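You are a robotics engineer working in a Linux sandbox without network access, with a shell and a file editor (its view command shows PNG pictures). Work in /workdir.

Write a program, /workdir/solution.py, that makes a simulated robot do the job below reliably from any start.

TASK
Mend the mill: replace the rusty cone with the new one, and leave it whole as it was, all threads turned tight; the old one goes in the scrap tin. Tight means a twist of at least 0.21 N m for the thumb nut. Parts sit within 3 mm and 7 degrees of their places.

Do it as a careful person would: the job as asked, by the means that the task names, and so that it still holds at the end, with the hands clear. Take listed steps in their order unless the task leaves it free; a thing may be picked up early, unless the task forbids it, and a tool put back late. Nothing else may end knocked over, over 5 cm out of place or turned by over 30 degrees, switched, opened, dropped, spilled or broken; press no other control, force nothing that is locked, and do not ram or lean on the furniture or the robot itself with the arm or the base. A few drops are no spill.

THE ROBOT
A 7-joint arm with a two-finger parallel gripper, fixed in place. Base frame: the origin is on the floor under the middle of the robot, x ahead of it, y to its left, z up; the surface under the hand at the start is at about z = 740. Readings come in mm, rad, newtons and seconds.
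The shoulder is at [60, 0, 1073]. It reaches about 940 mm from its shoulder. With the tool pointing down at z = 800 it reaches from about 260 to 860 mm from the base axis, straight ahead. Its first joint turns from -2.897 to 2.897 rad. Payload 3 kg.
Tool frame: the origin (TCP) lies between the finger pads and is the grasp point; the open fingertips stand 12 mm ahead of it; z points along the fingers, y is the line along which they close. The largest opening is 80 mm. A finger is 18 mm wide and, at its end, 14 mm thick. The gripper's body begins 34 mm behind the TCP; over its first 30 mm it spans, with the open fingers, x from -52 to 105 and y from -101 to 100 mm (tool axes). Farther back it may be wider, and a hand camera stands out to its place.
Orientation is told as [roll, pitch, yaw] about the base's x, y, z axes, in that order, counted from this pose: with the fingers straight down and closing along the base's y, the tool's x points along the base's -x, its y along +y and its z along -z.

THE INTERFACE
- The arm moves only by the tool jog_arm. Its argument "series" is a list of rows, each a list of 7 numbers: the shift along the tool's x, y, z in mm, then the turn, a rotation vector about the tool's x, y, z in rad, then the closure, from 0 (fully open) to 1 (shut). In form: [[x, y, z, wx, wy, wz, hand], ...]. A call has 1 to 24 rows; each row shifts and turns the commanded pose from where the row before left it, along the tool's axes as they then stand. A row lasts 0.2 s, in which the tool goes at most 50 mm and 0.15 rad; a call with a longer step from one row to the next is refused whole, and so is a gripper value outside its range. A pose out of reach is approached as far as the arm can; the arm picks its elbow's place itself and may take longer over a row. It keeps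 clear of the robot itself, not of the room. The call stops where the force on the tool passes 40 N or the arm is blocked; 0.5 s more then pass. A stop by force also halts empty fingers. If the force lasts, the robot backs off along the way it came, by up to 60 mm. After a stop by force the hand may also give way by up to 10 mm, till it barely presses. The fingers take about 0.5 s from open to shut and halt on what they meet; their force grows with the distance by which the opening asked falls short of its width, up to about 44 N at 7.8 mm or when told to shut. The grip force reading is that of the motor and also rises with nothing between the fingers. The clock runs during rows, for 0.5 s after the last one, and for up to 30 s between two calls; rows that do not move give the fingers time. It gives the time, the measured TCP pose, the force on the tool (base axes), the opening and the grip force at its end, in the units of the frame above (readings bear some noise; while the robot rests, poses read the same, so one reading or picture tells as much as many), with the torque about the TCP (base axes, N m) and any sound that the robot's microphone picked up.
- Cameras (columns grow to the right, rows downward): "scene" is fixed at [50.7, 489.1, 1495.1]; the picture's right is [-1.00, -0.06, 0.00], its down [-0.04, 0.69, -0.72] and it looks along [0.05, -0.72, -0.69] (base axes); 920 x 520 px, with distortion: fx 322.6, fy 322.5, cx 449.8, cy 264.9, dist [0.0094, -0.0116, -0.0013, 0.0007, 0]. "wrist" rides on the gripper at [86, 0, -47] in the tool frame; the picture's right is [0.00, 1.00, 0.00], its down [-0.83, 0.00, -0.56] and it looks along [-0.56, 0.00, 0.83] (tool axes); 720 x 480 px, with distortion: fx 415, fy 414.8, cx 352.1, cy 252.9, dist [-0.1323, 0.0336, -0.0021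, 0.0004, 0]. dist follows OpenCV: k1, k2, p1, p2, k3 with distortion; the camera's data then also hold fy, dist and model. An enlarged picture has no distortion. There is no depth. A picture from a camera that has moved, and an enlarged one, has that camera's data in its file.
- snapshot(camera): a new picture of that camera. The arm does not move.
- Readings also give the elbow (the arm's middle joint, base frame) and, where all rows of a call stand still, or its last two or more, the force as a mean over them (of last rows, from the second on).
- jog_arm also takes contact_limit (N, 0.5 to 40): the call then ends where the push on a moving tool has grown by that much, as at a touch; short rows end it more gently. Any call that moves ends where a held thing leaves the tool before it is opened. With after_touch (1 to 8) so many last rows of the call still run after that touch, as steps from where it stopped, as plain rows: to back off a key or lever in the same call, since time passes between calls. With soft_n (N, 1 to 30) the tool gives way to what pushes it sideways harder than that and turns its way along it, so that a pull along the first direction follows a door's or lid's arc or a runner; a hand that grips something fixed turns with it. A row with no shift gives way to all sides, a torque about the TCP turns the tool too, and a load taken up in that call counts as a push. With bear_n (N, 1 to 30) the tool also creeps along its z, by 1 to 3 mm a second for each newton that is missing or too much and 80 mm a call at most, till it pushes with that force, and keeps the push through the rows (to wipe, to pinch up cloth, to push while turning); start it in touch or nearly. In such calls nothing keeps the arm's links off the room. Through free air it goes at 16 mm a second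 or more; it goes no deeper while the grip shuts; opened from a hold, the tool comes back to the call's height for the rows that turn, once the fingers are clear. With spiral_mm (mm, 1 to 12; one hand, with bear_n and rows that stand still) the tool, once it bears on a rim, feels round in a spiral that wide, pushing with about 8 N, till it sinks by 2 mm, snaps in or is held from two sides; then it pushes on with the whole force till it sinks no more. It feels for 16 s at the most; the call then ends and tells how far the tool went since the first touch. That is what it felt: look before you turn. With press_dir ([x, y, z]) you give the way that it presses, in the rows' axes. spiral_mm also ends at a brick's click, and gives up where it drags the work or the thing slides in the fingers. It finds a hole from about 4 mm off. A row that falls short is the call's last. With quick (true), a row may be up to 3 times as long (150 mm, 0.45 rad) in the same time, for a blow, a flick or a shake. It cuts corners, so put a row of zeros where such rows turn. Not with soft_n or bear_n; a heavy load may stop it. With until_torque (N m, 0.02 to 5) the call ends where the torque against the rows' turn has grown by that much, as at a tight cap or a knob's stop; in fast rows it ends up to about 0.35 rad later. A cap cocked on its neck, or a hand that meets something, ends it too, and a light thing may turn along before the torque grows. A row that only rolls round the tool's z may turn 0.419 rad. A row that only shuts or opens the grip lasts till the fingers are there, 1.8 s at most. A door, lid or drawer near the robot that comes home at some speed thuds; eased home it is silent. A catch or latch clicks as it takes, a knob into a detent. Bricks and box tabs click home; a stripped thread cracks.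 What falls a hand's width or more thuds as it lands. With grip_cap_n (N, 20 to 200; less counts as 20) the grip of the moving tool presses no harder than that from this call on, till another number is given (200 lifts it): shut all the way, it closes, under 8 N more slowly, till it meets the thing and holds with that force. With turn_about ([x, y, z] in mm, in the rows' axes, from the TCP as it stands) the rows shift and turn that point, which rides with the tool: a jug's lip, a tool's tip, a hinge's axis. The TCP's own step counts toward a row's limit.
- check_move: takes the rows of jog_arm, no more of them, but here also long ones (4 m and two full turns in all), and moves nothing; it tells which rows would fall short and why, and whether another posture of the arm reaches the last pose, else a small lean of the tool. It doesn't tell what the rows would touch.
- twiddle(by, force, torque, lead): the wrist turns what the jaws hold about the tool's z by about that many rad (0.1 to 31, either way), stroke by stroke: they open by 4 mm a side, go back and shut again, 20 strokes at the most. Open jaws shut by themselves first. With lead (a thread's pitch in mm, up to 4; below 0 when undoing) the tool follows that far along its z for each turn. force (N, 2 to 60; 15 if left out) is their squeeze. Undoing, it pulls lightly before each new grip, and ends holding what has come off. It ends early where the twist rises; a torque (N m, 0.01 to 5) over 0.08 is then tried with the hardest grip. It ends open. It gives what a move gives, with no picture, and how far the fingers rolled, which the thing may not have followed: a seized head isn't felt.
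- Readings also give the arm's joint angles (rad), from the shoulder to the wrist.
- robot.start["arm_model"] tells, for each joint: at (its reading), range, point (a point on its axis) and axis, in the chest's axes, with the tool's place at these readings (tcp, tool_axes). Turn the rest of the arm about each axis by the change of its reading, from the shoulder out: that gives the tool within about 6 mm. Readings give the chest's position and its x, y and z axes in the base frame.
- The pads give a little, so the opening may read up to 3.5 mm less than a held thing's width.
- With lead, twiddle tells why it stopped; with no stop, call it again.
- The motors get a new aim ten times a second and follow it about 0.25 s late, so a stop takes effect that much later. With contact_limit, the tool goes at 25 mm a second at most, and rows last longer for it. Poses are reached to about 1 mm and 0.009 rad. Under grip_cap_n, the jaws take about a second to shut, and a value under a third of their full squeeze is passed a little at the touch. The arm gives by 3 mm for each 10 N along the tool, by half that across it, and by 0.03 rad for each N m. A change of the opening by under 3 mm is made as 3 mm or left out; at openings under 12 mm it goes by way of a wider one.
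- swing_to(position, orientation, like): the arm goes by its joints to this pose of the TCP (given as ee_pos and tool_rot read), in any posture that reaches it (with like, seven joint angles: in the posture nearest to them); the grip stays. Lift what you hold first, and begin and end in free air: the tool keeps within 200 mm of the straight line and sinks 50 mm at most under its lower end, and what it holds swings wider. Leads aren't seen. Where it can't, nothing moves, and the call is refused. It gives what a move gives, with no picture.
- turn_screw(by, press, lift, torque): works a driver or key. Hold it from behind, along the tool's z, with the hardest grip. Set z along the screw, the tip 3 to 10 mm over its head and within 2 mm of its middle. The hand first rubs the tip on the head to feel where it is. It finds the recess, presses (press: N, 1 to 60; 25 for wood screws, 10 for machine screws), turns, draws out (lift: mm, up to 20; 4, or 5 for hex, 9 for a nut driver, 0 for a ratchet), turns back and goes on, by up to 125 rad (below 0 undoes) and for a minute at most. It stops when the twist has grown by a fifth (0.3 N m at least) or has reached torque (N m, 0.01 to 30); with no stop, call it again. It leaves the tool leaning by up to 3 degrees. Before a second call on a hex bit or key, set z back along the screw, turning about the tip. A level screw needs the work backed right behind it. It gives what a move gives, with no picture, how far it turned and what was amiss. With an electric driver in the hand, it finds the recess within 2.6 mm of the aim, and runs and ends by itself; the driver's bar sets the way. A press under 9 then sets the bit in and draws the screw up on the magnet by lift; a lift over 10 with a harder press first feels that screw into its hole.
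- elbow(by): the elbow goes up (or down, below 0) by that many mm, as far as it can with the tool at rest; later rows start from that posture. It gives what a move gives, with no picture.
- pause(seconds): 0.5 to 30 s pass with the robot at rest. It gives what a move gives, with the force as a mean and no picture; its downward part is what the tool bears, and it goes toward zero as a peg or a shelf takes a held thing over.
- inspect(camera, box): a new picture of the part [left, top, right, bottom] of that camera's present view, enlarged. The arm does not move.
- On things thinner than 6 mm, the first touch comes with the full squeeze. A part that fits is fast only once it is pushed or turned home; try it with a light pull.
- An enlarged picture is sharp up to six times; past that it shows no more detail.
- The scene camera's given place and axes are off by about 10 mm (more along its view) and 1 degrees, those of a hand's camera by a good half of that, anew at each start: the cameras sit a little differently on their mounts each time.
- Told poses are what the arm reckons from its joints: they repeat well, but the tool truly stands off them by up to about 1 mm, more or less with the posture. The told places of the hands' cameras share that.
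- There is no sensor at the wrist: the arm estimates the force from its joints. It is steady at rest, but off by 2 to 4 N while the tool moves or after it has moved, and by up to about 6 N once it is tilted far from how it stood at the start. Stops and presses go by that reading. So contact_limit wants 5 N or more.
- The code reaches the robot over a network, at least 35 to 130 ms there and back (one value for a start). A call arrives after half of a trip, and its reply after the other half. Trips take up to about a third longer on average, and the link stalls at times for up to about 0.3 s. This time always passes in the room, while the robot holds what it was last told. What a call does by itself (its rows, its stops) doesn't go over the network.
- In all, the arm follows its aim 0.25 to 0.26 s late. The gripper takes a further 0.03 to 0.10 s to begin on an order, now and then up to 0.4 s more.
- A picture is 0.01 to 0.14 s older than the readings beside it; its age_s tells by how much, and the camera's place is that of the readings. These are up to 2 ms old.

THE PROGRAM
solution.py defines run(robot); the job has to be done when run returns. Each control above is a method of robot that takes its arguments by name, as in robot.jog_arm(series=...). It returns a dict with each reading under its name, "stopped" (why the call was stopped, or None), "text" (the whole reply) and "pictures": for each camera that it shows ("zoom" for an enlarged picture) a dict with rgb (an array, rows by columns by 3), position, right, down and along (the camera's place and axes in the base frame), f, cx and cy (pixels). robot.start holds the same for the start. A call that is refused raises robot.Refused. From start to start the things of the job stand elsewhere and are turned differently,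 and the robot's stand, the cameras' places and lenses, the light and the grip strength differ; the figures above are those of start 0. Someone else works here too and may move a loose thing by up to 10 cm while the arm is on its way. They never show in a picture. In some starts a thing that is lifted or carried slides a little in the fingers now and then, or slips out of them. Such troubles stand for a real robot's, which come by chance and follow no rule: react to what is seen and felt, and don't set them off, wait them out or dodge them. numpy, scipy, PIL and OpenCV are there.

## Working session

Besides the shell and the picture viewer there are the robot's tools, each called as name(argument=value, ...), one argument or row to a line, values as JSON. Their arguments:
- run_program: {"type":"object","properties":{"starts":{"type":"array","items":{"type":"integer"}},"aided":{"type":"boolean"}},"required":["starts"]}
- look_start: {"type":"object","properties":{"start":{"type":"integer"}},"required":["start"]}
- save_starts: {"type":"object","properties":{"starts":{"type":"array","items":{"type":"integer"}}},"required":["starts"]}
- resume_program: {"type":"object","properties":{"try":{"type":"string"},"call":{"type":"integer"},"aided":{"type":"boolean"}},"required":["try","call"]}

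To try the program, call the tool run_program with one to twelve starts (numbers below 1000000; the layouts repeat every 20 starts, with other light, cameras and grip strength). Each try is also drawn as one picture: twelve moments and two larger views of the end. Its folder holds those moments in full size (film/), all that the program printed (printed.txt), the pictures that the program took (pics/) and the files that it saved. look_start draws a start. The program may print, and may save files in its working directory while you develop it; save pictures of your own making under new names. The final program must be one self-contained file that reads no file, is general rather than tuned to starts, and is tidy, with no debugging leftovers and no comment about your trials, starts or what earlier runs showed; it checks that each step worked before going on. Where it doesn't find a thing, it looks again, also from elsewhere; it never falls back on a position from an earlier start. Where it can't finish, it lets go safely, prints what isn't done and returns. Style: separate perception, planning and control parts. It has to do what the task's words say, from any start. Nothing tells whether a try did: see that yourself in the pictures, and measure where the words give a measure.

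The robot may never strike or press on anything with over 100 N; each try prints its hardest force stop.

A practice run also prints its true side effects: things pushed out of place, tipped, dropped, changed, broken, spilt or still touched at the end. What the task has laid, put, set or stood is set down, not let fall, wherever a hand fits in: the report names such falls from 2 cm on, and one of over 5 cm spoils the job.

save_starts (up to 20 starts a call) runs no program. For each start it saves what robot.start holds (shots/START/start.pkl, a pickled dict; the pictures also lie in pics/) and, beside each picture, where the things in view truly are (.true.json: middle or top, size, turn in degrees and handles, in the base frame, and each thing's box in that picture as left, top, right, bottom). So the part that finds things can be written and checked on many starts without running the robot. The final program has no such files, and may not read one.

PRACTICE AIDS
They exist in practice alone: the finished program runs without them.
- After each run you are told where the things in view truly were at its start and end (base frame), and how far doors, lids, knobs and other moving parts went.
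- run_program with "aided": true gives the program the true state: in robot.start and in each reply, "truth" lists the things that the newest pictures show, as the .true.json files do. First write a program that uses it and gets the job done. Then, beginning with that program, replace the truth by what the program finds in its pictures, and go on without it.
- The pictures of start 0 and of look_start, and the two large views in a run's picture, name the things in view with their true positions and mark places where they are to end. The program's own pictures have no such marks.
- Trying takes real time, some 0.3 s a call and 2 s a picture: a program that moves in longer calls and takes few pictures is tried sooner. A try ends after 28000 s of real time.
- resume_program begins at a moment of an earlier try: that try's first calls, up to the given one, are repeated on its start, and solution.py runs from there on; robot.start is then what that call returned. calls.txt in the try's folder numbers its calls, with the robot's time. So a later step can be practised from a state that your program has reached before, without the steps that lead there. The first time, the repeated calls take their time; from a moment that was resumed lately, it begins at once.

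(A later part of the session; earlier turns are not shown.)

```bash
cd /workdir && sed -n 1,330p src/2_see.py
```

```text
# ======================================================================================
# Perception
# ======================================================================================

def sample(image, pixels):
    """Bilinear values of an image at an array of pixels whose last axis is (column, row)."""
    count = pixels.size // 2
    maps = np.resize(pixels.astype(np.float32), (count // 256 + 1, 256, 2))
    values = cv2.remap(image, maps, None, cv2.INTER_LINEAR).reshape(-1, *image.shape[2:])
    return values[:count].reshape(pixels.shape[:-1] + image.shape[2:])


def against_wood(lab):
    """Hue, saturation and lightness of a picture, relative to those of the table top in it."""
    light, a, b = np.moveaxis(lab, 2, 0)
    hue, saturation = np.degrees(np.arctan2(b, a)), np.hypot(a, b) / (light + 16)
    wood = (hue > 58) & (hue < 92) & (saturation > 0.18) & (light > 25)
    if not wood.any():
        wood = ~wood
    return (wrap(hue - np.median(hue[wood]), 360), saturation / max(np.median(saturation[wood]), 0.1),
            light / max(np.median(light[wood]), 1))


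class View:
    """One wrist picture. `mount` leads from the camera's told pose to its true one."""

    def __init__(self, picture, mount):
        self.rgb = picture["rgb"]
        self.mount = mount
        self.told = frame(picture["position"])
        axes = np.array([picture["right"], picture["down"], picture["along"]]).T
        self.told[:3, :3] = Rotation.from_matrix(axes).as_matrix()
        self.focal = np.array([picture["f"], picture.get("fy", picture["f"])])
        self.centre = np.array([picture["cx"], picture["cy"]])
        self.distortion = np.array(picture.get("dist", [0] * 5), float)
        lab = cv2.cvtColor(self.rgb.astype(np.float32) / 255, cv2.COLOR_RGB2Lab)
        self.lab = cv2.GaussianBlur(lab, (0, 0), 0.8)
        self.colours = against_wood(cv2.GaussianBlur(lab, (0, 0), 1.4))
        self.clear = np.zeros(self.rgb.shape[:2], np.float32)
        self.clear[3:-3, 3:-3] = 1
        self._fields = {}

    @property
    def pose(self):
        return self.told @ self.mount

    def lens(self, points):
        """Pixels of points given in the camera's frame."""
        x, y = np.moveaxis(points[..., :2] / np.maximum(points[..., 2:], 1.0), -1, 0)
        k1, k2, p1, p2, k3 = self.distortion
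        r2 = np.minimum(x * x + y * y, 3.0)
        k = 1 + r2 * (k1 + r2 * (k2 + r2 * k3))
        u = x * k + 2 * p1 * x * y + p2 * (r2 + 2 * x * x)
        v = y * k + 2 * p2 * x * y + p1 * (r2 + 2 * y * y)
        return np.clip(np.stack([u, v], -1) * self.focal + self.centre, -5000, 5000)

    def pixels(self, points):
        return self.lens(apply(np.linalg.inv(self.pose), points))

    def scale(self, point):
        """Pixels to the mm at a point."""
        return self.focal[0] / np.linalg.norm(point - self.pose[:3, 3])

    def without(self, *bodies, margin=3):
        """The same picture, less the parts that these convex clouds of points cover."""
        view = copy(self)
        view.clear, view._fields = self.clear.copy(), {}
        for points in bodies:
            points = apply(np.linalg.inv(self.pose), points)
            pixels = self.lens(points[points[:, 2] > 10])
            if len(pixels):
                hull = cv2.convexHull(pixels.round().astype(np.int32))
                cv2.fillConvexPoly(view.clear, hull, 0)
                cv2.polylines(view.clear, [hull], True, 0, 2 * margin)
        return view

    def tinted(self, tint):
        """1 where hue, saturation and lightness, taken against the table's, lie in these ranges."""
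        inside = [(channel > low) & (channel < high) for channel, (low, high) in zip(self.colours, tint)]
        return np.all(inside, 0) * self.clear

    def edge_field(self, blur):
        """Edge strength (0 to 1) and direction at each pixel, as a vector of twice the angle."""
        if blur not in self._fields:
            gx = cv2.Sobel(self.lab, cv2.CV_32F, 1, 0, scale=1 / 8)
            gy = cv2.Sobel(self.lab, cv2.CV_32F, 0, 1, scale=1 / 8)
            double = np.dstack([(gx * gx - gy * gy).sum(2), 2 * (gx * gy).sum(2)])
            double /= np.linalg.norm(double, axis=2, keepdims=True) + 2.5
            self._fields[blur] = cv2.GaussianBlur(double * self.clear[..., None], (0, 0), blur)
        return self._fields[blur]

    def edge_offsets(self, pixels, normals, reach):
        """Distance along each normal to the best edge within reach, and trust in it."""
        steps = span(-reach - 1, reach + 1, 0.5)
        sideways = normals[:, None, None, ::-1] * [-1, 1] * np.array([-1.3, 0, 1.3])[:, None]
        strips = pixels[:, None, None] + normals[:, None, None] * steps[:, None, None] + sideways
        colours = sample(self.lab, strips).mean(2)
        slope = np.linalg.norm(colours[:, 2:] - colours[:, :-2], axis=2)
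        before, middle, after = slope[:, :-2], slope[:, 1:-1], slope[:, 2:]
        strength = middle ** 2 / (middle ** 2 + 6) * ((middle > before) & (middle >= after))
        best = np.argmax(strength * np.exp(-0.5 * (steps[2:-2] / reach) ** 2), 1)
        a, b, c, trust = (v[np.arange(len(best)), best] for v in (before, middle, after, strength))
        offsets = steps[2:-2][best] + 0.25 * np.clip((c - a) / np.maximum(2 * b - a - c, 1e-6), -1, 1)
        return offsets, trust * (sample(self.clear, pixels) > 0.99)


def image_edges(view, solids, to_camera, spacing=6.0):
    """A body's visible edge points, their pixels and their normals in the picture."""
    eye = np.linalg.inv(to_camera)[:3, 3]
    points, tangents = outline(solids, eye, spacing * np.linalg.norm(eye) / view.focal[0])
    pixels = view.lens(apply(to_camera, points))
    along = view.lens(apply(to_camera, points + 0.1 * tangents)) - pixels
    along /= np.linalg.norm(along, axis=1, keepdims=True) + 1e-9
    return points, pixels, along[:, ::-1] * [1, -1]


def agreement(view, pixels, normals, blur):
    """How well the picture has an edge at each model pixel: 1 is fully, 0 is chance."""
    nx, ny = normals.T
    return (sample(view.edge_field(blur), pixels) * np.stack([nx * nx - ny * ny, 2 * nx * ny], 1)).sum(-1)


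def support(view, solids, pose):
    """The share of a body's outline that the picture confirms, and how much outline that is."""
    _, pixels, normals = image_edges(view, solids, np.linalg.inv(view.pose) @ pose, 3.0)
    visible = sample(view.clear, pixels) > 0.99
    if visible.mean() < 0.25:
        return 0.0, 0
    return agreement(view, pixels[visible], normals[visible], 0.6).mean(), visible.sum()


def match(view, solids, pose, shifts, step):
    """How well a picture's edges suit a pose at each of some shifts, which lie `step` apart."""
    blur = np.clip(round(1.2 * step * view.scale(pose[:3, 3])) / 2, 1, 6)
    points, _, normals = image_edges(view, solids, np.linalg.inv(view.pose) @ pose, 4 + blur)
    pixels = view.pixels(apply(pose, points) + shifts[:, None])
    visible = sample(view.clear, pixels).sum(1)
    return agreement(view, pixels, normals, blur).sum(1) / np.maximum(visible, 0.6 * len(points))


def sweep(view, solids, pose, shifts, step):
    """The best of some shifts of a pose, and its score."""
    scores = match(view, solids, pose, shifts, step)
    return frame(shifts[np.argmax(scores)]) @ pose, scores.max()


def fit_edges(views, solids, to_camera, freedom, reaches=(6, 4, 2, 2)):
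    """Parameters x for which the outline at to_camera(x, view) lies on the pictures' edges.

    `freedom` is the spread expected of each parameter about zero."""
    freedom = np.array(freedom, float)
    x = np.zeros(len(freedom))
    for reach in reaches:
        rows, offsets, trust = [], [], []
        for view in views:
            points, pixels, normals = image_edges(view, solids, to_camera(x, view))
            nudged = [view.lens(apply(to_camera(x + d, view), points)) for d in np.diag(freedom / 100)]
            rows.append(100 * np.stack([((n - pixels) * normals).sum(1) for n in nudged], 1))
            for gathered, new in zip((offsets, trust), view.edge_offsets(pixels, normals, reach)):
                gathered.append(new)
        rows, offsets, trust = np.vstack(rows), np.hstack(offsets), np.hstack(trust)
        step = np.zeros(len(x))
        for scale in reach * np.array([1, 0.6, 0.4, 0.3, 0.25]):
            weighted = rows.T * trust / (1 + ((offsets - rows @ step) / scale) ** 2) ** 2
            step = np.linalg.solve(weighted @ rows + np.eye(len(x)), weighted @ offsets - x / freedom)
        x = x + step * freedom
    return x


SLIDE = ((5, 0, 0, 0, 0, 0), (0, 5, 0, 0, 0, 0))
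RISE = ((0, 0, 5, 0, 0, 0),)
SPIN = ((0, 0, 0, 0, 0, 0.1),)
TIP = ((0, 0, 0, 0.2, 0, 0), (0, 0, 0, 0, 0.2, 0))
PROPPED = (0.35, 0.75, 1.15, 2.0, 2.7)      # tilts at which to look for a part that leans on something
PITCHED = (0.45, 0.9, -0.45, -0.9, -2.8)    # the same about y, for a part that isn't round


def refine(views, solids, pose, moves, reaches=(6, 4, 2, 2)):
    """Fit a pose to pictures. `moves` are the ways it may be off, each a shift and a turn."""
    moves = np.array(moves, float)

    def moved(x):
        change = x @ moves
        result = frame(pose[:3, 3] + change[:3], change[3:])
        result[:3, :3] = result[:3, :3] @ pose[:3, :3]
        return result

    return moved(fit_edges(views, solids, lambda x, view: np.linalg.inv(view.pose) @ moved(x),
                           np.ones(len(moves)), reaches))


def marks(view, thing, pose):
    """The share of a thing's outline that a picture confirms at a pose, and the weight of that sighting.

    The weight grows with the confirmed outline and with how well the thing's tint stands out there."""
    share, length = support(view, thing.shape(pose), pose)
    pixels = view.pixels(apply(pose, thing.bulk[::3]))
    hull = cv2.convexHull(pixels.astype(np.float32))[:, 0]
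    rim = np.linspace(hull, np.roll(hull, 1, 0), 5).reshape(-1, 2) - hull.mean(0)
    outside = hull.mean(0) + rim * (1.25 + 4 / (np.linalg.norm(rim, axis=1, keepdims=True) + 1e-6))
    tinted = view.tinted(thing.tint)
    within, beside = (sample(tinted, p).sum() / max(sample(view.clear, p).sum(), 1) for p in (pixels, outside))
    if within < 0.15:
        return 0.0, 0.0
    return share, (share - 0.6 * thing.least) * length * within * (1.2 - beside) ** 2


def evidence(view, thing, pose):
    """How strongly a picture speaks for a thing at a pose; 0 if outline or colour don't fit."""
    share, weight = marks(view, thing, pose)
    return weight if share >= thing.least else 0.0


def settle(view, thing, pose, reaches=(6, 4, 2, 2)):
    """Fit the pose of a thing at rest to a picture."""
    is_round = thing.period == 0 and abs(pose[2, 2]) > 0.99
    return refine([view], thing.shape(pose), pose, SLIDE if is_round else SLIDE + SPIN, reaches)


def promising(view, thing, spots):
    """Those spots over which the picture has the thing's colour and some edges."""
    size = np.ptp(thing.bulk, axis=0)
    middles = spots + UP * min(size) / 2
    pixels = view.pixels(middles)
    seen = sample(view.clear, pixels) > 0.5
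    if not seen.any():
        return spots[seen]
    window = (int(1.2 * size[0] * view.scale(middles[seen].mean(0))),) * 2
    edges = cv2.blur(np.linalg.norm(view.edge_field(0.6), axis=2), window)
    tinted = cv2.blur(view.tinted(thing.tint), window)
    return spots[seen & (sample(tinted, pixels) > thing.cover) & (sample(edges, pixels) > 3 / window[0])]


def guesses(view, thing, spots, step, tilts, count, pitches=()):
    """Poses at rest over some spots that suit a picture's edges best, a few for each way of resting."""
    spots = promising(view, thing, spots)
    turn = 2 * step / np.ptp(thing.bulk, axis=0).max() * 1.5
    tiles = np.column_stack([(spots[:, :2] - spots[:, :2].min(0, initial=1e6)) // 70, spots[:, 2]])
    for tilt, pitch in (*((tilt, 0.0) for tilt in tilts), *((0.0, pitch) for pitch in pitches)):
        coarse = []
        for tile in np.unique(tiles, axis=0):
            near = spots[(tiles == tile).all(1)]
            for yaw in span(0, thing.period or (2 * np.pi if abs(np.sin(tilt)) > 0.1 else 0), turn):
                pose = thing.resting(tilt, yaw, near.mean(0), pitch)
                coarse.append(sweep(view, thing.shape(pose), pose, near - near.mean(0), step))
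        for pose, _ in sorted(coarse, key=lambda found: -found[1])[:count]:
            yield settle(view, thing, pose)


def loose_guesses(views, part, spots, step):
    """Poses that suit several pictures, for a part that is propped up or lies on something."""
    for view in views:
        for pose in guesses(view, part, spots, step, part.tilts + PROPPED, 1, PITCHED if part.period else ()):
            sight = view.pose[:3, 3] - part.middle(pose)
            lifts = span(-8, 56, 2)[:, None] * sight / sight[2]
            scores = sum(match(each, part.shape(pose), pose, lifts, 3) for each in views)
            yield refine(views, part.shape(pose), frame(lifts[np.argmax(scores)]) @ pose,
                         SLIDE + RISE + SPIN + TIP, (12, 10, 8, 6, 4, 3, 2))


def search(view, thing, spots, step):
    """Poses in which a picture shows a thing upright over some spots, the likeliest first."""
    sightings = [(evidence(view, thing, pose), pose) for pose in guesses(view, thing, spots, step, (0.0,), 6)]
    return [pose for weight, pose in sorted(sightings, key=lambda found: -found[0]) if weight > 0]


def calibrate(views, mill):
    """Fit the camera's mount, which the views share, and the whole mill's pose to views from all sides."""
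    mount, solids = views[0].mount, mill_with(STACK).solids
    shifts = []
    for view in views:
        axes = view.pose[:3, :3]
        shifted, _ = sweep(view, solids, mill, grid(span(-36, 36, 3), span(-36, 36, 3)) @ axes[:, :2].T, 3)
        shifts.append((axes[:, :2].T, axes[:, :2].T @ (shifted - mill)[:3, 3]))
    system = np.vstack([np.hstack([axes[:, :2], -np.eye(2)]) for axes, _ in shifts])
    rough = np.linalg.lstsq(system, np.hstack([shift for _, shift in shifts]), rcond=None)[0]
    mill = frame((*rough[:2], 0)) @ mill
    mount[:] = mount @ frame((*rough[2:], 0))

    def to_camera(x, view):
        return np.linalg.inv(view.pose @ frame(x[:3], x[3:6])) @ mill @ standing(*x[6:])

    x = fit_edges(views, solids, to_camera, (8, 8, 10, 0.015, 0.015, 0.015, 8, 8, 5, 0.05),
                  (14, 12, 10, 8, 6, 4, 3, 2, 2))
    mount[:] = mount @ frame(x[:3], x[3:6])
    return mill @ standing(*x[6:])


CELL = 2.0
SEAT_PLAY, CRANK_PLAY = 2.5, np.radians(5)
PLAIN = 0.35                   # with this share of its outline confirmed, a thing at rest is no look-alike
HANGING = SHAFT_TOP - 15       # the height of a part that has caught on the shaft's tip
WOOD = ((-9, 9), (0.5, 1.4), (0.35, 9))
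PLACES = "seated", "on the shaft", "on the box", "in the tin", "on the table"
SEATED, ON_SHAFT, ON_BOX, IN_TIN, ON_TABLE = PLACES


class Sighting(NamedTuple):
    """What several pictures make of a pose."""
    weight: float
    share: float               # of the outline that they confirm
    plain: bool                # whether that is enough to rule out a look-alike
    pose: np.ndarray


def best_of(sightings, least=0.0):
    """The weightiest sighting with over this share of the outline confirmed, or None."""
    good = [each for each in sightings if each and each.weight > 0 and each.share > least]
    return max(good, key=lambda each: each.weight, default=None)


def likeliest(sightings):
    """The most credible of the sightings at different spots, or None."""
    return max(filter(None, sightings), key=lambda each: (each.plain, each.share), default=None)


def is_upright(pose):
    return pose[2, 2] > 0.95


def around(centre, radius, step):
    offsets = grid(span(-radius, radius, step), span(-radius, radius, step))
    return np.asarray(centre)[:2] + offsets[np.hypot(*offsets.T) <= radius]


class Scene:
    """What is known of the table: the poses of the things, and where its top has been seen bare."""

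    def __init__(self, mill):
        self.table = mill[2, 3]
```

```bash
cd /workdir && sed -n 330,604p src/2_see.py
```

```text
        self.table = mill[2, 3]
        self.poses = {MILL: mill}
        self.crank_turn = 0.0
        for part in STACK:
            self.poses[part] = self.seat(part)
        self.corner = mill[:2, 3] - 640
        axes = [span(start, start + 1280, CELL) for start in self.corner]
        self.cells = grid(*axes, [self.table]).reshape(len(axes[0]), -1, 3)
        self.bare = np.zeros(self.cells.shape[:2], np.uint8)
        self.covered = []          # spots on which parts stood during the survey

    # ---- where things are

    def body(self, thing):
        return apply(self.poses[thing], thing.bulk)

    def middle(self, thing):
        return thing.middle(self.poses[thing])

    def over(self, thing, half, points):
        """Which points lie over the square of this half width in the middle of a thing."""
        if thing not in self.poses:
            return np.zeros(len(points), bool)
        pose = self.poses[thing]
        return np.abs((points[:, :2] - pose[:2, 3]) @ pose[:2, :2]).max(1) < half

    def levels(self, points):
        """The height of the surface on which something would rest at each point."""
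        return (self.table + BOX_TOP * self.over(MILL, BOX_HALF, points)
                + TIN_FLOOR * self.over(TIN, TIN_HALF, points))

    def seat(self, part):
        """The pose that a part is to have on the mill."""
        return self.poses[MILL] @ standing(0, 0, part.seat, self.crank_turn if part is CRANK else 0)

    def crank_error(self):
        return wrap(heading(self.poses[CRANK][:, 0]) - heading(self.seat(CRANK)[:, 0]))

    def is_on_shaft(self, pose):
        return is_upright(pose) and np.hypot(*(pose - self.poses[MILL])[:2, 3]) < 5

    def is_shaft_spot(self, thing, spot):
        """Whether a part at this spot would be on its seat, or stuck not far over it."""
        return isinstance(thing, Part) and self.is_on_shaft(frame(spot)) and spot[2] < self.table + thing.seat + 70

    def spot_of(self, thing):
        """The point to look at for a thing: its middle, or the shaft where it is on that."""
        middle, pose = self.middle(thing), self.poses[thing]
        return np.array([*pose[:2, 3], middle[2]]) if self.is_on_shaft(pose) else middle

    def place_of(self, part):
        pose, middle = self.poses[part], self.middle(part)[None]
        if self.is_on_shaft(pose):
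            askew = part is CRANK and abs(self.crank_error()) > CRANK_PLAY
            return SEATED if abs(pose[2, 3] - self.table - part.seat) < SEAT_PLAY and not askew else ON_SHAFT
        if self.over(MILL, BOX_HALF, middle)[0]:
            return ON_BOX
        return IN_TIN if self.over(TIN, TIN_HALF, middle)[0] else ON_TABLE

    def parts(self, *places):
        return [thing for thing in self.poses if isinstance(thing, Part) and self.place_of(thing) in places]

    def stands(self, part):
        """Whether a part stands flat on its foot, not propped up and not on another."""
        pose = self.poses[part]
        return pose[2, 2] > 0.999 and abs(pose[2, 3] - self.levels(self.middle(part)[None])[0]) < SEAT_PLAY

    def is_at(self, part, place):
        return part in self.parts(place) and (place != ON_TABLE or self.stands(part))

    def neighbours(self, part, others):
        """Those of some things that are close to a part, the nearest first."""
        gaps = {other: np.hypot(*(self.body(other) - self.middle(part))[:, :2].T).min() for other in others}
        return sorted((other for other in gaps if other is not part and gaps[other] < 85), key=gaps.get)

    def riders(self, thing):
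        """The parts that go along when this thing is moved."""
        return self.parts(*{MILL: (SEATED, ON_SHAFT, ON_BOX), TIN: (IN_TIN,)}.get(thing, ()))

    def put(self, thing, pose):
        """Note a new sighting. Pictures can't tell how a round or square thing is turned, so keep that."""
        before = self.poses.get(thing)
        if before is not None and is_upright(pose) and is_upright(before):
            turn = heading(pose[:, 0]) - heading(before[:, 0])
            pose = pose @ frame(turn=(0, 0, (wrap(turn, thing.period) if thing.period else 0) - turn))
            for rider in self.riders(thing):
                self.poses[rider] = pose @ np.linalg.inv(before) @ self.poses[rider]
        self.poses[thing] = pose

    # ---- the map of the table

    def cell(self, points):
        index = ((points[:, :2] - self.corner) / CELL).round().astype(int)
        return tuple(np.clip(index, 0, len(self.bare) - 1).T)

    def add_to_map(self, view):
        view = view.without(*(self.body(thing) for thing in self.poses))
        wood = cv2.erode(view.tinted(WOOD), np.ones((3, 3)))
        self.bare |= sample(wood, view.pixels(self.cells)) > 0.99

    def tops(self, things):
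        """A map of the heights of these things over the table."""
        heights = np.zeros(self.bare.shape, np.float32)
        for thing in things:
            points = self.body(thing)
            np.maximum.at(heights, self.cell(points), points[:, 2] - self.table)
        return cv2.morphologyEx(heights, cv2.MORPH_CLOSE, np.ones((3, 3)))

    def clear_map_under(self, thing):
        self.bare |= cv2.dilate((self.tops([thing]) > 0).astype(np.uint8), disc(7))

    def clutter(self):
        """A map of how high unknown things may be: low near bare table, rising away from it.

        To the robot's sides it rises steeply, as furniture may stand at the table's edge there."""
        bare = cv2.morphologyEx(self.bare, cv2.MORPH_CLOSE, np.ones((3, 3)))
        _, labels, stats, _ = cv2.connectedComponentsWithStats(cv2.erode(bare, disc(6)), connectivity=4)
        main = labels == 1 + np.argmax([*stats[1:, cv2.CC_STAT_AREA], 0])
        bare &= cv2.dilate(main.astype(np.uint8), disc(12))
        inward = CELL * cv2.distanceTransform(1 - bare, cv2.DIST_L2, 5)
        aside = np.abs(self.cells[..., 1]) > np.maximum(self.cells[..., 0], 380)
        heights = np.clip(1.4 * inward, 28, 270) + aside * np.clip(4 * (inward - 25), 0, 200)
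        return np.where(bare, 0, heights).astype(np.float32)

    # ---- finding things in pictures

    def looks(self, thing):
        return mill_with(self.parts(SEATED)) if thing is MILL else thing

    def alone(self, view, thing, spot):
        """A picture less the parts that could hide a thing at a spot, or be mistaken for it."""
        if self.is_shaft_spot(thing, spot):
            others = [part for part in self.parts(SEATED, ON_SHAFT) if part.seat > thing.seat]
        else:
            others = set(self.parts(*PLACES)) - {thing, *self.riders(thing)}
        return view.without(*map(self.body, others))

    def spots(self, thing, centre, radius, step):
        """Points of the surfaces near a centre on which a thing may rest."""
        points = around(centre, radius, step)
        points = points[self.clutter()[self.cell(points)] < 75]
        levels = self.levels(points) if isinstance(thing, Part) else np.full(len(points), self.table)
        return np.column_stack([points, levels])

    def sight(self, view, thing, centre, radius):
        """Poses in which a picture shows a thing upright near a point, the likeliest first."""
        step = np.clip(np.ptp(thing.bulk, axis=0).max() / 14, 2, 6)
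        view = view.without(*(self.body(other) for other in self.poses if other not in (thing, MILL)))
        return search(view, thing, self.spots(thing, centre, radius, step), step)

    def locate(self, views, thing):
        """Note where several pictures agree that a thing stands upright on the table."""
        sightings = [(evidence(view, thing, pose), index, pose) for index, view in enumerate(views)
                     for pose in self.sight(view, thing, self.middle(MILL), 480)]
        best = 0.0
        for weight, index, pose in sightings:
            seconds = {other: second for second, other, near in sightings
                       if other != index and np.linalg.norm((near - pose)[:3, 3]) < 6}
            if seconds and weight + sum(seconds.values()) > best:
                best, self.poses[thing] = weight + sum(seconds.values()), pose

    def without_parts(self, view):
        return view.without(*map(self.body, self.parts(*PLACES)), margin=7)

    def changes(self, view, before, thing):
        """Points where a thing may lie that an earlier picture from the same place doesn't show."""
        views = self.without_parts(view), before
        pixels = [each.pixels(self.cells) for each in views]
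        seen = np.all([sample(each.clear, at) > 0.99 for each, at in zip(views, pixels)], 0)
        now, then = (unshaded(sample(each.lab, at)) for each, at in zip(views, pixels))
        change = np.min([np.linalg.norm(now - np.roll(then, shift, (0, 1)), axis=2)
                         for shift in grid((-1, 0, 1), (-1, 0, 1))], 0)
        changed = cv2.morphologyEx(np.uint8(seen & (change > 7)), cv2.MORPH_CLOSE, disc(6))
        count, labels = cv2.connectedComponents(cv2.morphologyEx(changed, cv2.MORPH_OPEN, disc(3)))
        eye, half = view.pose[:3, 3], np.ptp(thing.bulk, axis=0).min() / 2
        found = []
        for blob in (labels == label for label in range(1, count)):
            ray = self.cells[blob].mean(0) - eye
            low, high = (eye + ray * (1 + (level + half) / ray[2]) for level in (0, BOX_TOP))
            point = high if self.over(MILL, BOX_HALF, high[None])[0] else low
            if blob.sum() * CELL ** 2 > 120 and self.clutter()[self.cell(point[None])][0] < 75:
                found.append((change[blob].sum(), point))
        return [point for _, point in sorted(found, key=lambda entry: -entry[0])]

    def hiding_places(self, part, last):
        """Spots where a part may lie without showing as a change, from under its last place outward."""
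        spots = [np.array([*last[:2], self.levels(last[None])[0] + 10]), *self.covered,
                 np.array([*self.poses[MILL][:2, 3], part.middle(self.seat(part))[2]]),
                 apply(self.poses[MILL], HANGING * UP), *map(self.middle, self.parts(ON_TABLE, ON_BOX, IN_TIN))]
        return sorted(spots, key=lambda spot: np.hypot(*(spot - last)[:2]))

    def shaft_guesses(self, view, part):
        """Poses on the shaft that suit a picture: the crank may point anywhere and sag, the others may be stuck."""
        seat = self.seat(part)
        if part is not CRANK:
            lifts = span(4, min(SHAFT_TOP - part.seat, 36), 1)[:, None] * UP
            return [seat, sweep(view, part.solids, seat, lifts, 1)[0]]
        starts = [seat @ frame(turn=(0, 0, yaw)) @ frame(turn=(0, sag, 0))
                  for yaw in span(0, 2 * np.pi, 0.07) for sag in (0, 0.12)]
        return [max((sweep(view, CRANK.solids, start, np.zeros((1, 3)), 3) for start in starts),
                    key=lambda found: found[1])[0]]

    def fit(self, view, thing, pose):
        """The pose near this one that suits a picture best."""
        if not isinstance(thing, Part):
            return settle(view, self.looks(thing), pose, (8, 6, 4, 2, 2))
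        if not self.is_on_shaft(pose):
            return settle(view, thing, pose)
        if thing is CRANK:
            return refine([view], CRANK.solids, pose, SPIN + ((0, 0, 0, *0.1 * pose[:3, 1]),), (10, 8, 6, 4, 2, 2))
        return refine([view], thing.solids, pose, RISE, (3, 2, 2))

    def verdict(self, views, thing, pose, odds=1.0, plain=PLAIN):
        """The sighting that several pictures give when a pose is fitted to each."""
        fits = [self.fit(view, thing, pose) for view in views]
        shares, weights = np.array([marks(view, self.looks(thing), fit) for view, fit in zip(views, fits)]).T
        middles = np.array([thing.middle(fit) for fit in fits])
        strays = np.linalg.norm(middles - np.median(middles, 0), axis=1)
        weight, share = odds * np.sum(weights * np.exp(-(strays / 3) ** 2)), np.median(shares)
        return Sighting(weight, share, share > plain, central(thing, fits))

    def recognise(self, views, thing, spot):
        """The sighting of a thing near a spot that pictures from several sides agree on, or None."""
        views = [self.alone(view, thing, spot) for view in views]
        if self.is_shaft_spot(thing, spot):
            home = self.seat(thing)[2, 3] + SEAT_PLAY
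            return best_of((self.verdict(views, thing, pose, 1.0 if pose[2, 3] < home else 0.6)
                            for view in views for pose in self.shaft_guesses(view, thing)), 0.9 * thing.least)
        size = np.ptp(thing.bulk, axis=0).max()
        step = np.clip(size / 22, 2, 6)
        spots = self.spots(thing, spot, 20 + size / 3, step)
        resting = best_of((self.verdict(views, thing, pose) for view in views
                           for pose in guesses(view, self.looks(thing), spots, step, thing.tilts, 2)),
                          0.9 * thing.least)
        if not isinstance(thing, Part) or best_of([resting], 1.7 * thing.least):
            return resting
        spots[:, 2] = np.maximum(spots[:, 2], spot[2] - 45)
        loose = (self.verdict(views, thing, pose, 0.7, 1.6 * thing.least)
                 for pose in loose_guesses(views, thing, spots, step)
                 if apply(pose, thing.bulk)[:, 2].min() > self.table - 4)
        return best_of([resting, best_of(loose, 1.15 * thing.least)])

    def confirm(self, view, thing):
        """Bring a thing's pose up to date from a close picture; False unless it is about as expected."""
        spot, looks, before = self.spot_of(thing), self.looks(thing), self.poses[thing]
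        view = self.alone(view, thing, spot)
        starts = [before]
        if not self.is_shaft_spot(thing, spot):
            shifts = np.pad(around((0, 0), 8, 1.5), ((0, 0), (0, 1)))
            starts.append(sweep(view, looks.shape(before), before, shifts, 1.5)[0])
        pose = max((self.fit(view, thing, start) for start in starts), key=lambda fit: evidence(view, looks, fit))
        if evidence(view, looks, pose) == 0 or abs(pose[2, 3] - before[2, 3]) > SEAT_PLAY:
            return False
        self.put(thing, pose)
        return True


def central(thing, poses):
    """That one of some poses which lies nearest to the others."""
    points = np.array([apply(pose, thing.bulk[::20]) for pose in poses])
    return poses[np.argmin(np.linalg.norm(points[:, None] - points, axis=3).sum((1, 2)))]


def unshaded(lab):
    """An image of colour and of local contrast, in which soft shadows hardly show."""
    light = lab[..., :1] + 16
    contrast = np.log(light[..., 0]) - cv2.GaussianBlur(np.log(light[..., 0]), (0, 0), 4)
    return np.dstack([70 * lab[..., 1:] / light, 50 * contrast])


def disc(radius):
    size = 2 * int(round(radius / CELL)) + 1
    return cv2.getStructuringElement(cv2.MORPH_ELLIPSE, (size, size))
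```

```bash
cd /workdir && sed -n 318,336p src/4_job.py && cat dev/spy.py dev/drop.py dev/P.py dev/mk.sh && ls runs | tail -12 && ls runs/046_start114 runs/046_start114/pics | head -100
```

```text
        return as_expected

    def inspect(self, part, wish=None):
        """Take a close look at a part, and at the mill or the tin if that holds it.

        The height of a part on the shaft shows only from the side; one that is known to be home isn't doubted."""
        scene = self.scene
        at_mill = scene.is_on_shaft(scene.poses[part])
        holder = MILL if at_mill else TIN if scene.place_of(part) == IN_TIN else None
        trusted = part in self.home and part is not CRANK
        if at_mill and not trusted:
            wish = (self.arm.aim if wish is None else wish) * [1, 1, 1, 1, 0, 0]
        self.face(scene.middle(part), 230 if holder else 190, wish)
        view = self.look()
        if holder:
            self.check(holder, view)
        if not trusted:
            self.check(part, view)



# ---------------- dev wrapper ----------------
import time as _time, traceback as _tb, json as _json, pickle as _pk
np.set_printoptions(precision=1, suppress=True, linewidth=200)
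_LOG = open('log.txt', 'w'); _TR = {}; _S = {'t': 0, 'n': 0, 'pic': 0, 'job': None}
_NAMES = {'thumb nut': 'thumb nut', 'crank': 'mill crank', 'hopper': 'seed hopper', 'lid': 'hopper lid', 'feed worm': 'feed worm', 'housing': 'mill housing',
          'grinding ring': 'grinding ring', 'new cone': 'cone', 'rusty cone': 'rusty cone', 'scrap tin': 'scrap tin'}
_MID = {'thumb nut': (0, 0, 9), 'crank': (31, 0, 17), 'hopper': (0, 0, 28), 'lid': (0, 0, 12), 'feed worm': (0, 0, 27.5), 'housing': (0, 0, 26),
        'grinding ring': (0, 0, 13), 'new cone': (0, 0, 12), 'rusty cone': (0, 0, 12), 'scrap tin': (0, 0, 4)}
def L(*a):
    print('%6.1f #%d' % (_S['t'], _S['n']), *a, file=_LOG, flush=True)
def _err(th, pose):
    t = _TR.get(_NAMES.get(th.name))
    if t is None: return ''
    return 'err %s tilt %s/%.0f yaw %s/%.0f%s' % (apply(pose, _MID[th.name]) - t['centre'], t.get('tilt'), np.degrees(np.arccos(min(1, pose[2, 2]))), t.get('yaw'), np.degrees(heading(pose[:, 0])), '' if t['n'] >= _S['n'] - 1 else ' OLD')
class _Proxy:
    def __init__(s, r): s._r = r; s.start = r.start; s.Refused = r.Refused
    def __getattr__(s, name):
        f = getattr(s._r, name)
        def call(**kw):
            if _S['n'] > _S.get('limit', 900): raise KeyboardInterrupt('call limit')
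            rep = f(**kw); _S['n'] += 1; _S['t'] = rep.get('time', _S['t'])
            for t in rep.get('truth', []):
                if 'centre' in t: _TR[t['name']] = dict(t, n=_S['n'])
            if name == 'snapshot': _S['pic'] += 1
            elif name == 'check_move':
                if 'would fall short' in rep: L('   check_move', str(rep['would fall short'])[:300])
            else:
                o = {k: v for k, v in kw.items() if k != 'series'}
                L('     .', name, len(kw.get('series', [])), o or '', rep['ee_pos'], rep['tool_rot'], 'F', rep['wrist_force'], 'w', rep['width'], 'g', rep['gripper_force'], (rep['stopped'] or '')[:140], rep.get('fingers rolled', ''), rep.get('heard', ''), 'q3 %.1f elb %.0f' % (rep['joint angles'][2], rep['elbow'][2]))
            return rep
        return call
def _wrap(cls, name, before=None, after=None):
    f = getattr(cls, name)
    def g(s, *a, **k):
        if before: before(s, *a, **k)
        r = f(s, *a, **k)
        if after: after(s, r, *a, **k)
        return r
    setattr(cls, name, g)
for _n in ('take', 'set_down', 'seat', 'find', 'bring', 'work_in', 'free_hand', 'screw_on', 'unscrew', 'finish', 'drag_out', 'tighten', 'straighten_crank'):
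    _wrap(Job, _n, lambda s, *a, _n=_n, **k: L('==', _n, *[getattr(x, 'name', x) for x in a]))
def _conf(s, r, view, th):
    p = s.poses.get(th); look = mill_with(s.parts(SEATED)) if th is MILL else th
    L('  confirm', th.name, r, 'pic', _S['pic'], *(() if p is None else (p[:3, 3], 'sup %.2f' % support(s.alone(view, th, s.spot_of(th)), look.shape(p), p)[0], s.place_of(th) if isinstance(th, Part) else '%.1f' % np.degrees(heading(p[:, 0])), _err(th, p))))
_wrap(Scene, 'confirm', after=_conf)
def _rec(s, r, views, th, spot):
    p = r.pose if r else None; t = _TR.get(_NAMES.get(th.name))
    L('  recognise', th.name, bool(r), 'pics', _S['pic'] - len(views) + 1, len(views), 'spot', spot, *(('true', t['centre'], t['tilt'], t['yaw']) if t else ()), *(() if p is None else ('sup', np.array([100 * marks(s.alone(v, th, spot), s.looks(th), s.fit(v, th, p))[0] for v in views]).round(), 'w %.0f' % r.weight, th.middle(p), _err(th, p))))
    _pk.dump(({t.name: p for t, p in _S['poses'].items()}, s.corner, np.packbits(s.bare), s.crank_turn, _S['job'].mount, th.name, spot, _S['pic'], len(views), t), open('rec%d.pkl' % _S['pic'], 'wb'))
_wrap(Scene, 'recognise', lambda s, *a: _S.update(poses=dict(s.poses)), _rec)
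def _chg(s, r, view, before, th):
    t = _TR.get(_NAMES.get(th.name)); k = [b for _, b in _S['job'].references].index(before)
    L('  changes', th.name, 'pic', _S['pic'], 'ref', k + 1, [tuple(int(v) for v in p) for p in r[:4]], 'true', t and t['centre'])
    _pk.dump(({t.name: p for t, p in s.poses.items()}, s.corner, np.packbits(s.bare), s.crank_turn, _S['job'].mount, th.name, k + 1, _S['pic'], t), open('chg%d.pkl' % _S['pic'], 'wb'))
_wrap(Scene, 'changes', after=_chg)
def _dump(s, *a, **k):
    sc = s.scene; _pk.dump(({t.name: p for t, p in sc.poses.items()}, sc.corner, np.packbits(sc.bare), sc.crank_turn, s.mount), open('state%d.pkl' % _S['n'], 'wb'))
_wrap(Job, 'bring', _dump)
_wrap(Job, '__init__', lambda s, r: _S.update(job=s))
_wrap(Job, 'lower', after=lambda s, r, st: L('  lower', s.load.part.name, '%.1f' % r))
_wrap(Job, 'finish', after=lambda s, r: L('  crank error %.1f' % np.degrees(s.scene.crank_error())))
_wrap(Job, 'grasp', lambda s, st, op, ld: L('  grasp', ld.part.name, 'mill' if ld.for_mill else 'any', st[:3], np.degrees(st[3:]), op))
_wrap(Planner, 'taking', after=lambda s, r, part, fm, cur: s.scene is _S['job'].scene and r[0] > 4 and L('  taking cost', part.name, fm, '%.1f' % r[0]))
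_wrap(Arm, 'unwind', lambda s: L('== unwind'))
_wrap(Job, 'let_go', lambda s: L('_let_go', _tb.format_exc()[-600:].replace('\n', ' | ')))
_print = print
def print(*a, **k):
    _print(*a, **k)
    if 'file' not in k: L('PRINT', *a)
_RESUME = None
def _load(s):
    f, step, n = _RESUME; _S['n'] = n
    poses, corner, bare, ct, mount = _pk.loads(f); names = {t.name: t for t in (*STACK, NEW_CONE, TIN, MILL)}
    sc = Scene(poses['mill']); sc.corner = corner; axes = [span(st, st + 1280, CELL) for st in corner]; sc.cells = grid(*axes, [sc.table]).reshape(len(axes[0]), -1, 3)
    sc.poses = {names[k]: p for k, p in poses.items()}; sc.bare = np.unpackbits(bare)[:sc.bare.size].reshape(sc.bare.shape); sc.crank_turn = ct
    s.scene = sc; s.planner = Planner(sc); s.mount[:] = mount; s.home = set(sc.parts(SEATED)) - {CRANK}
_run = run
def run(robot):
    t0 = _time.process_time()
    if _RESUME:
        Job.survey = _load
    try: _run(_Proxy(robot))
    except (Exception, KeyboardInterrupt) as e:
        L(_tb.format_exc()); _print('CRASH', repr(e)[:200], _tb.format_exc().split('\n')[-4])
    L('cpu', _time.process_time() - t0)

# ---- dev: let go of parts in mid-carry, to practise finding them
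import os as _os
_RNG = np.random.default_rng(int.from_bytes(_os.urandom(4), 'little'))
_DROPS = {'n': 0, 'which': set(_RNG.choice(np.arange(1, 17), 3, replace=False).tolist())}
_S['limit'] = 900
_travel = Job.travel
def _bring_count(s, *a): _DROPS['n'] += 1
_wrap(Job, 'bring', _bring_count)
def travel(s, goal):
    if s.load and _DROPS['n'] in _DROPS['which']:
        corners = s.planner.route(s.arm.aim, goal, s.points(), laden=True)
        if corners is not None and s.arm.can_follow(corners):
            _DROPS['which'].discard(_DROPS['n'])
            ends = [s.arm.aim, *corners]; lens = np.array([np.linalg.norm((b - a)[:3]) for a, b in zip(ends, ends[1:])]); d = _RNG.uniform(0.1, 0.9) * lens.sum()
            for a, b, l in zip(ends, ends[1:], lens):
                if d < l: s.arm.move(a + (b - a) * d / l); break
                if l > 1: s.arm.move(b)
                d -= l
            L('DROP', s.load.part.name, s.arm.stance[:3]); s.arm.hand(min(s.arm.width + 9, 80)); raise Mishap('dropped')
    _travel(s, goal)
Job.travel = travel
import sys,glob,json,time,os
os.environ['OPENBLAS_NUM_THREADS']='1'
sys.path.insert(0,'/workdir/dev')
for f in sorted(glob.glob('/workdir/src/[0-9]*.py')): exec(compile(open(f).read(),f,'exec'))
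np.set_printoptions(precision=2,suppress=True,linewidth=200)
def loadpic(f):
    d=json.load(open(f[:-4]+'.json')); d['rgb']=cv2.imread(f)[:,:,::-1].copy(); return d
def runpics(d): return [loadpic(f) for f in sorted(glob.glob(d+'/pics/*wrist.png'),key=lambda f:int(f.split('/')[-1].split('_')[0]))]
def draw(view,bodies,z=2,crop=None,size=None):
    im=cv2.resize(view.rgb,None,fx=z,fy=z,interpolation=cv2.INTER_CUBIC); allp=[]
    im[cv2.resize(view.clear,None,fx=z,fy=z)<0.5]//=2
    for solids,pose in bodies:
        _,px,n=image_edges(view,solids,np.linalg.inv(view.pose)@pose,4.0); allp.append(px)
        for p in px: cv2.circle(im,tuple(((p+0.5)*z*8-4).round().astype(int)),7,(0,255,255),-1,cv2.LINE_AA,3)
    if crop is not None:
        p=allp[0]; c=(p.min(0)+p.max(0))/2*z; h=int((np.ptp(p,axis=0).max()/2+crop)*z)
        im=cv2.getRectSubPix(im,(2*h,2*h),tuple(map(float,c)))
    return cv2.resize(im,size,interpolation=cv2.INTER_AREA) if size else im
def show(ims,cols,out='/workdir/v/a.png'):
    ims=list(ims)
    while len(ims)%cols: ims.append(ims[0]*0)
    cv2.imwrite(out,np.vstack([np.hstack(ims[i:i+cols]) for i in range(0,len(ims),cols)])[:,:,::-1])
NOM=np.eye(4); NOM[:3,:3]=Rotation.from_matrix(np.array([[0,1,0],[-0.827,0,-0.5625],[-0.5625,0,0.827]]).T).as_matrix(); NOM[:3,3]=(85.8,0,-47.3)
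def nofingers(v,w=80,margin=6):
    t=v.told@np.linalg.inv(NOM); return v.without(*(apply(t,finger(sd,w)) for sd in(-1,1)),margin=margin)
import pickle
def state(f):
    poses,corner,bare,ct,mount=pickle.load(open(f,'rb')); names={t.name:t for t in (*STACK,NEW_CONE,TIN,MILL)}
    sc=Scene(poses['mill']); sc.corner=corner; axes=[span(st,st+1280,CELL) for st in corner]; sc.cells=grid(*axes,[sc.table]).reshape(len(axes[0]),-1,3)
    sc.poses={names[k]:p for k,p in poses.items()}; sc.bare=np.unpackbits(bare)[:sc.bare.size].reshape(sc.bare.shape); sc.crank_turn=ct; return sc,mount
#!/bin/bash
# mk.sh [extra files]: build solution.py from the pieces
cd /workdir; python3 - "$@" <<'P'
import sys,glob
s='\n\n\n'.join(open(f).read().strip('\n') for f in sorted(glob.glob('src/[0-9]*.py')))+'\n'
open('solution.py','w').write(s+''.join(open(f).read() for f in sys.argv[1:]))
P
python3 -m py_compile solution.py
045_start7
045_start9
046_start113
046_start114
046_start115
046_start116
046_start117
046_start118
046_start119
046_start120
046_start125
046_start130
runs/046_start114:
calls.txt
film
film.png
pics
printed.txt
solution.py

runs/046_start114/pics:
000_scene.json
000_scene.png
000_wrist.json
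000_wrist.png
003_wrist.json
003_wrist.png
007_wrist.json
007_wrist.png
011_wrist.json
011_wrist.png
014_wrist.json
014_wrist.png
018_wrist.json
018_wrist.png
021_wrist.json
021_wrist.png
025_wrist.json
025_wrist.png
028_wrist.json
028_wrist.png
032_wrist.json
032_wrist.png
036_wrist.json
036_wrist.png
072_wrist.json
072_wrist.png
078_wrist.json
078_wrist.png
097_wrist.json
097_wrist.png
100_wrist.json
100_wrist.png
120_wrist.json
120_wrist.png
123_wrist.json
123_wrist.png
141_wrist.json
141_wrist.png
146_wrist.json
146_wrist.png
165_wrist.json
165_wrist.png
168_wrist.json
168_wrist.png
188_wrist.json
188_wrist.png
192_wrist.json
192_wrist.png
205_wrist.json
205_wrist.png
225_wrist.json
225_wrist.png
229_wrist.json
229_wrist.png
244_wrist.json
244_wrist.png
253_wrist.json
253_wrist.png
258_wrist.json
258_wrist.png
277_wrist.json
277_wrist.png
280_wrist.json
280_wrist.png
283_wrist.json
283_wrist.png
287_wrist.json
287_wrist.png
291_wrist.json
291_wrist.png
302_wrist.json
302_wrist.png
316_wrist.json
316_wrist.png
320_wrist.json
320_wrist.png
332_wrist.json
332_wrist.png
344_wrist.json
344_wrist.png
348_wrist.json
348_wrist.png
361_wrist.json
361_wrist.png
373_wrist.json
373_wrist.png
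376_wrist.json
376_wrist.png
388_wrist.json
388_wrist.png
402_wrist.json
```

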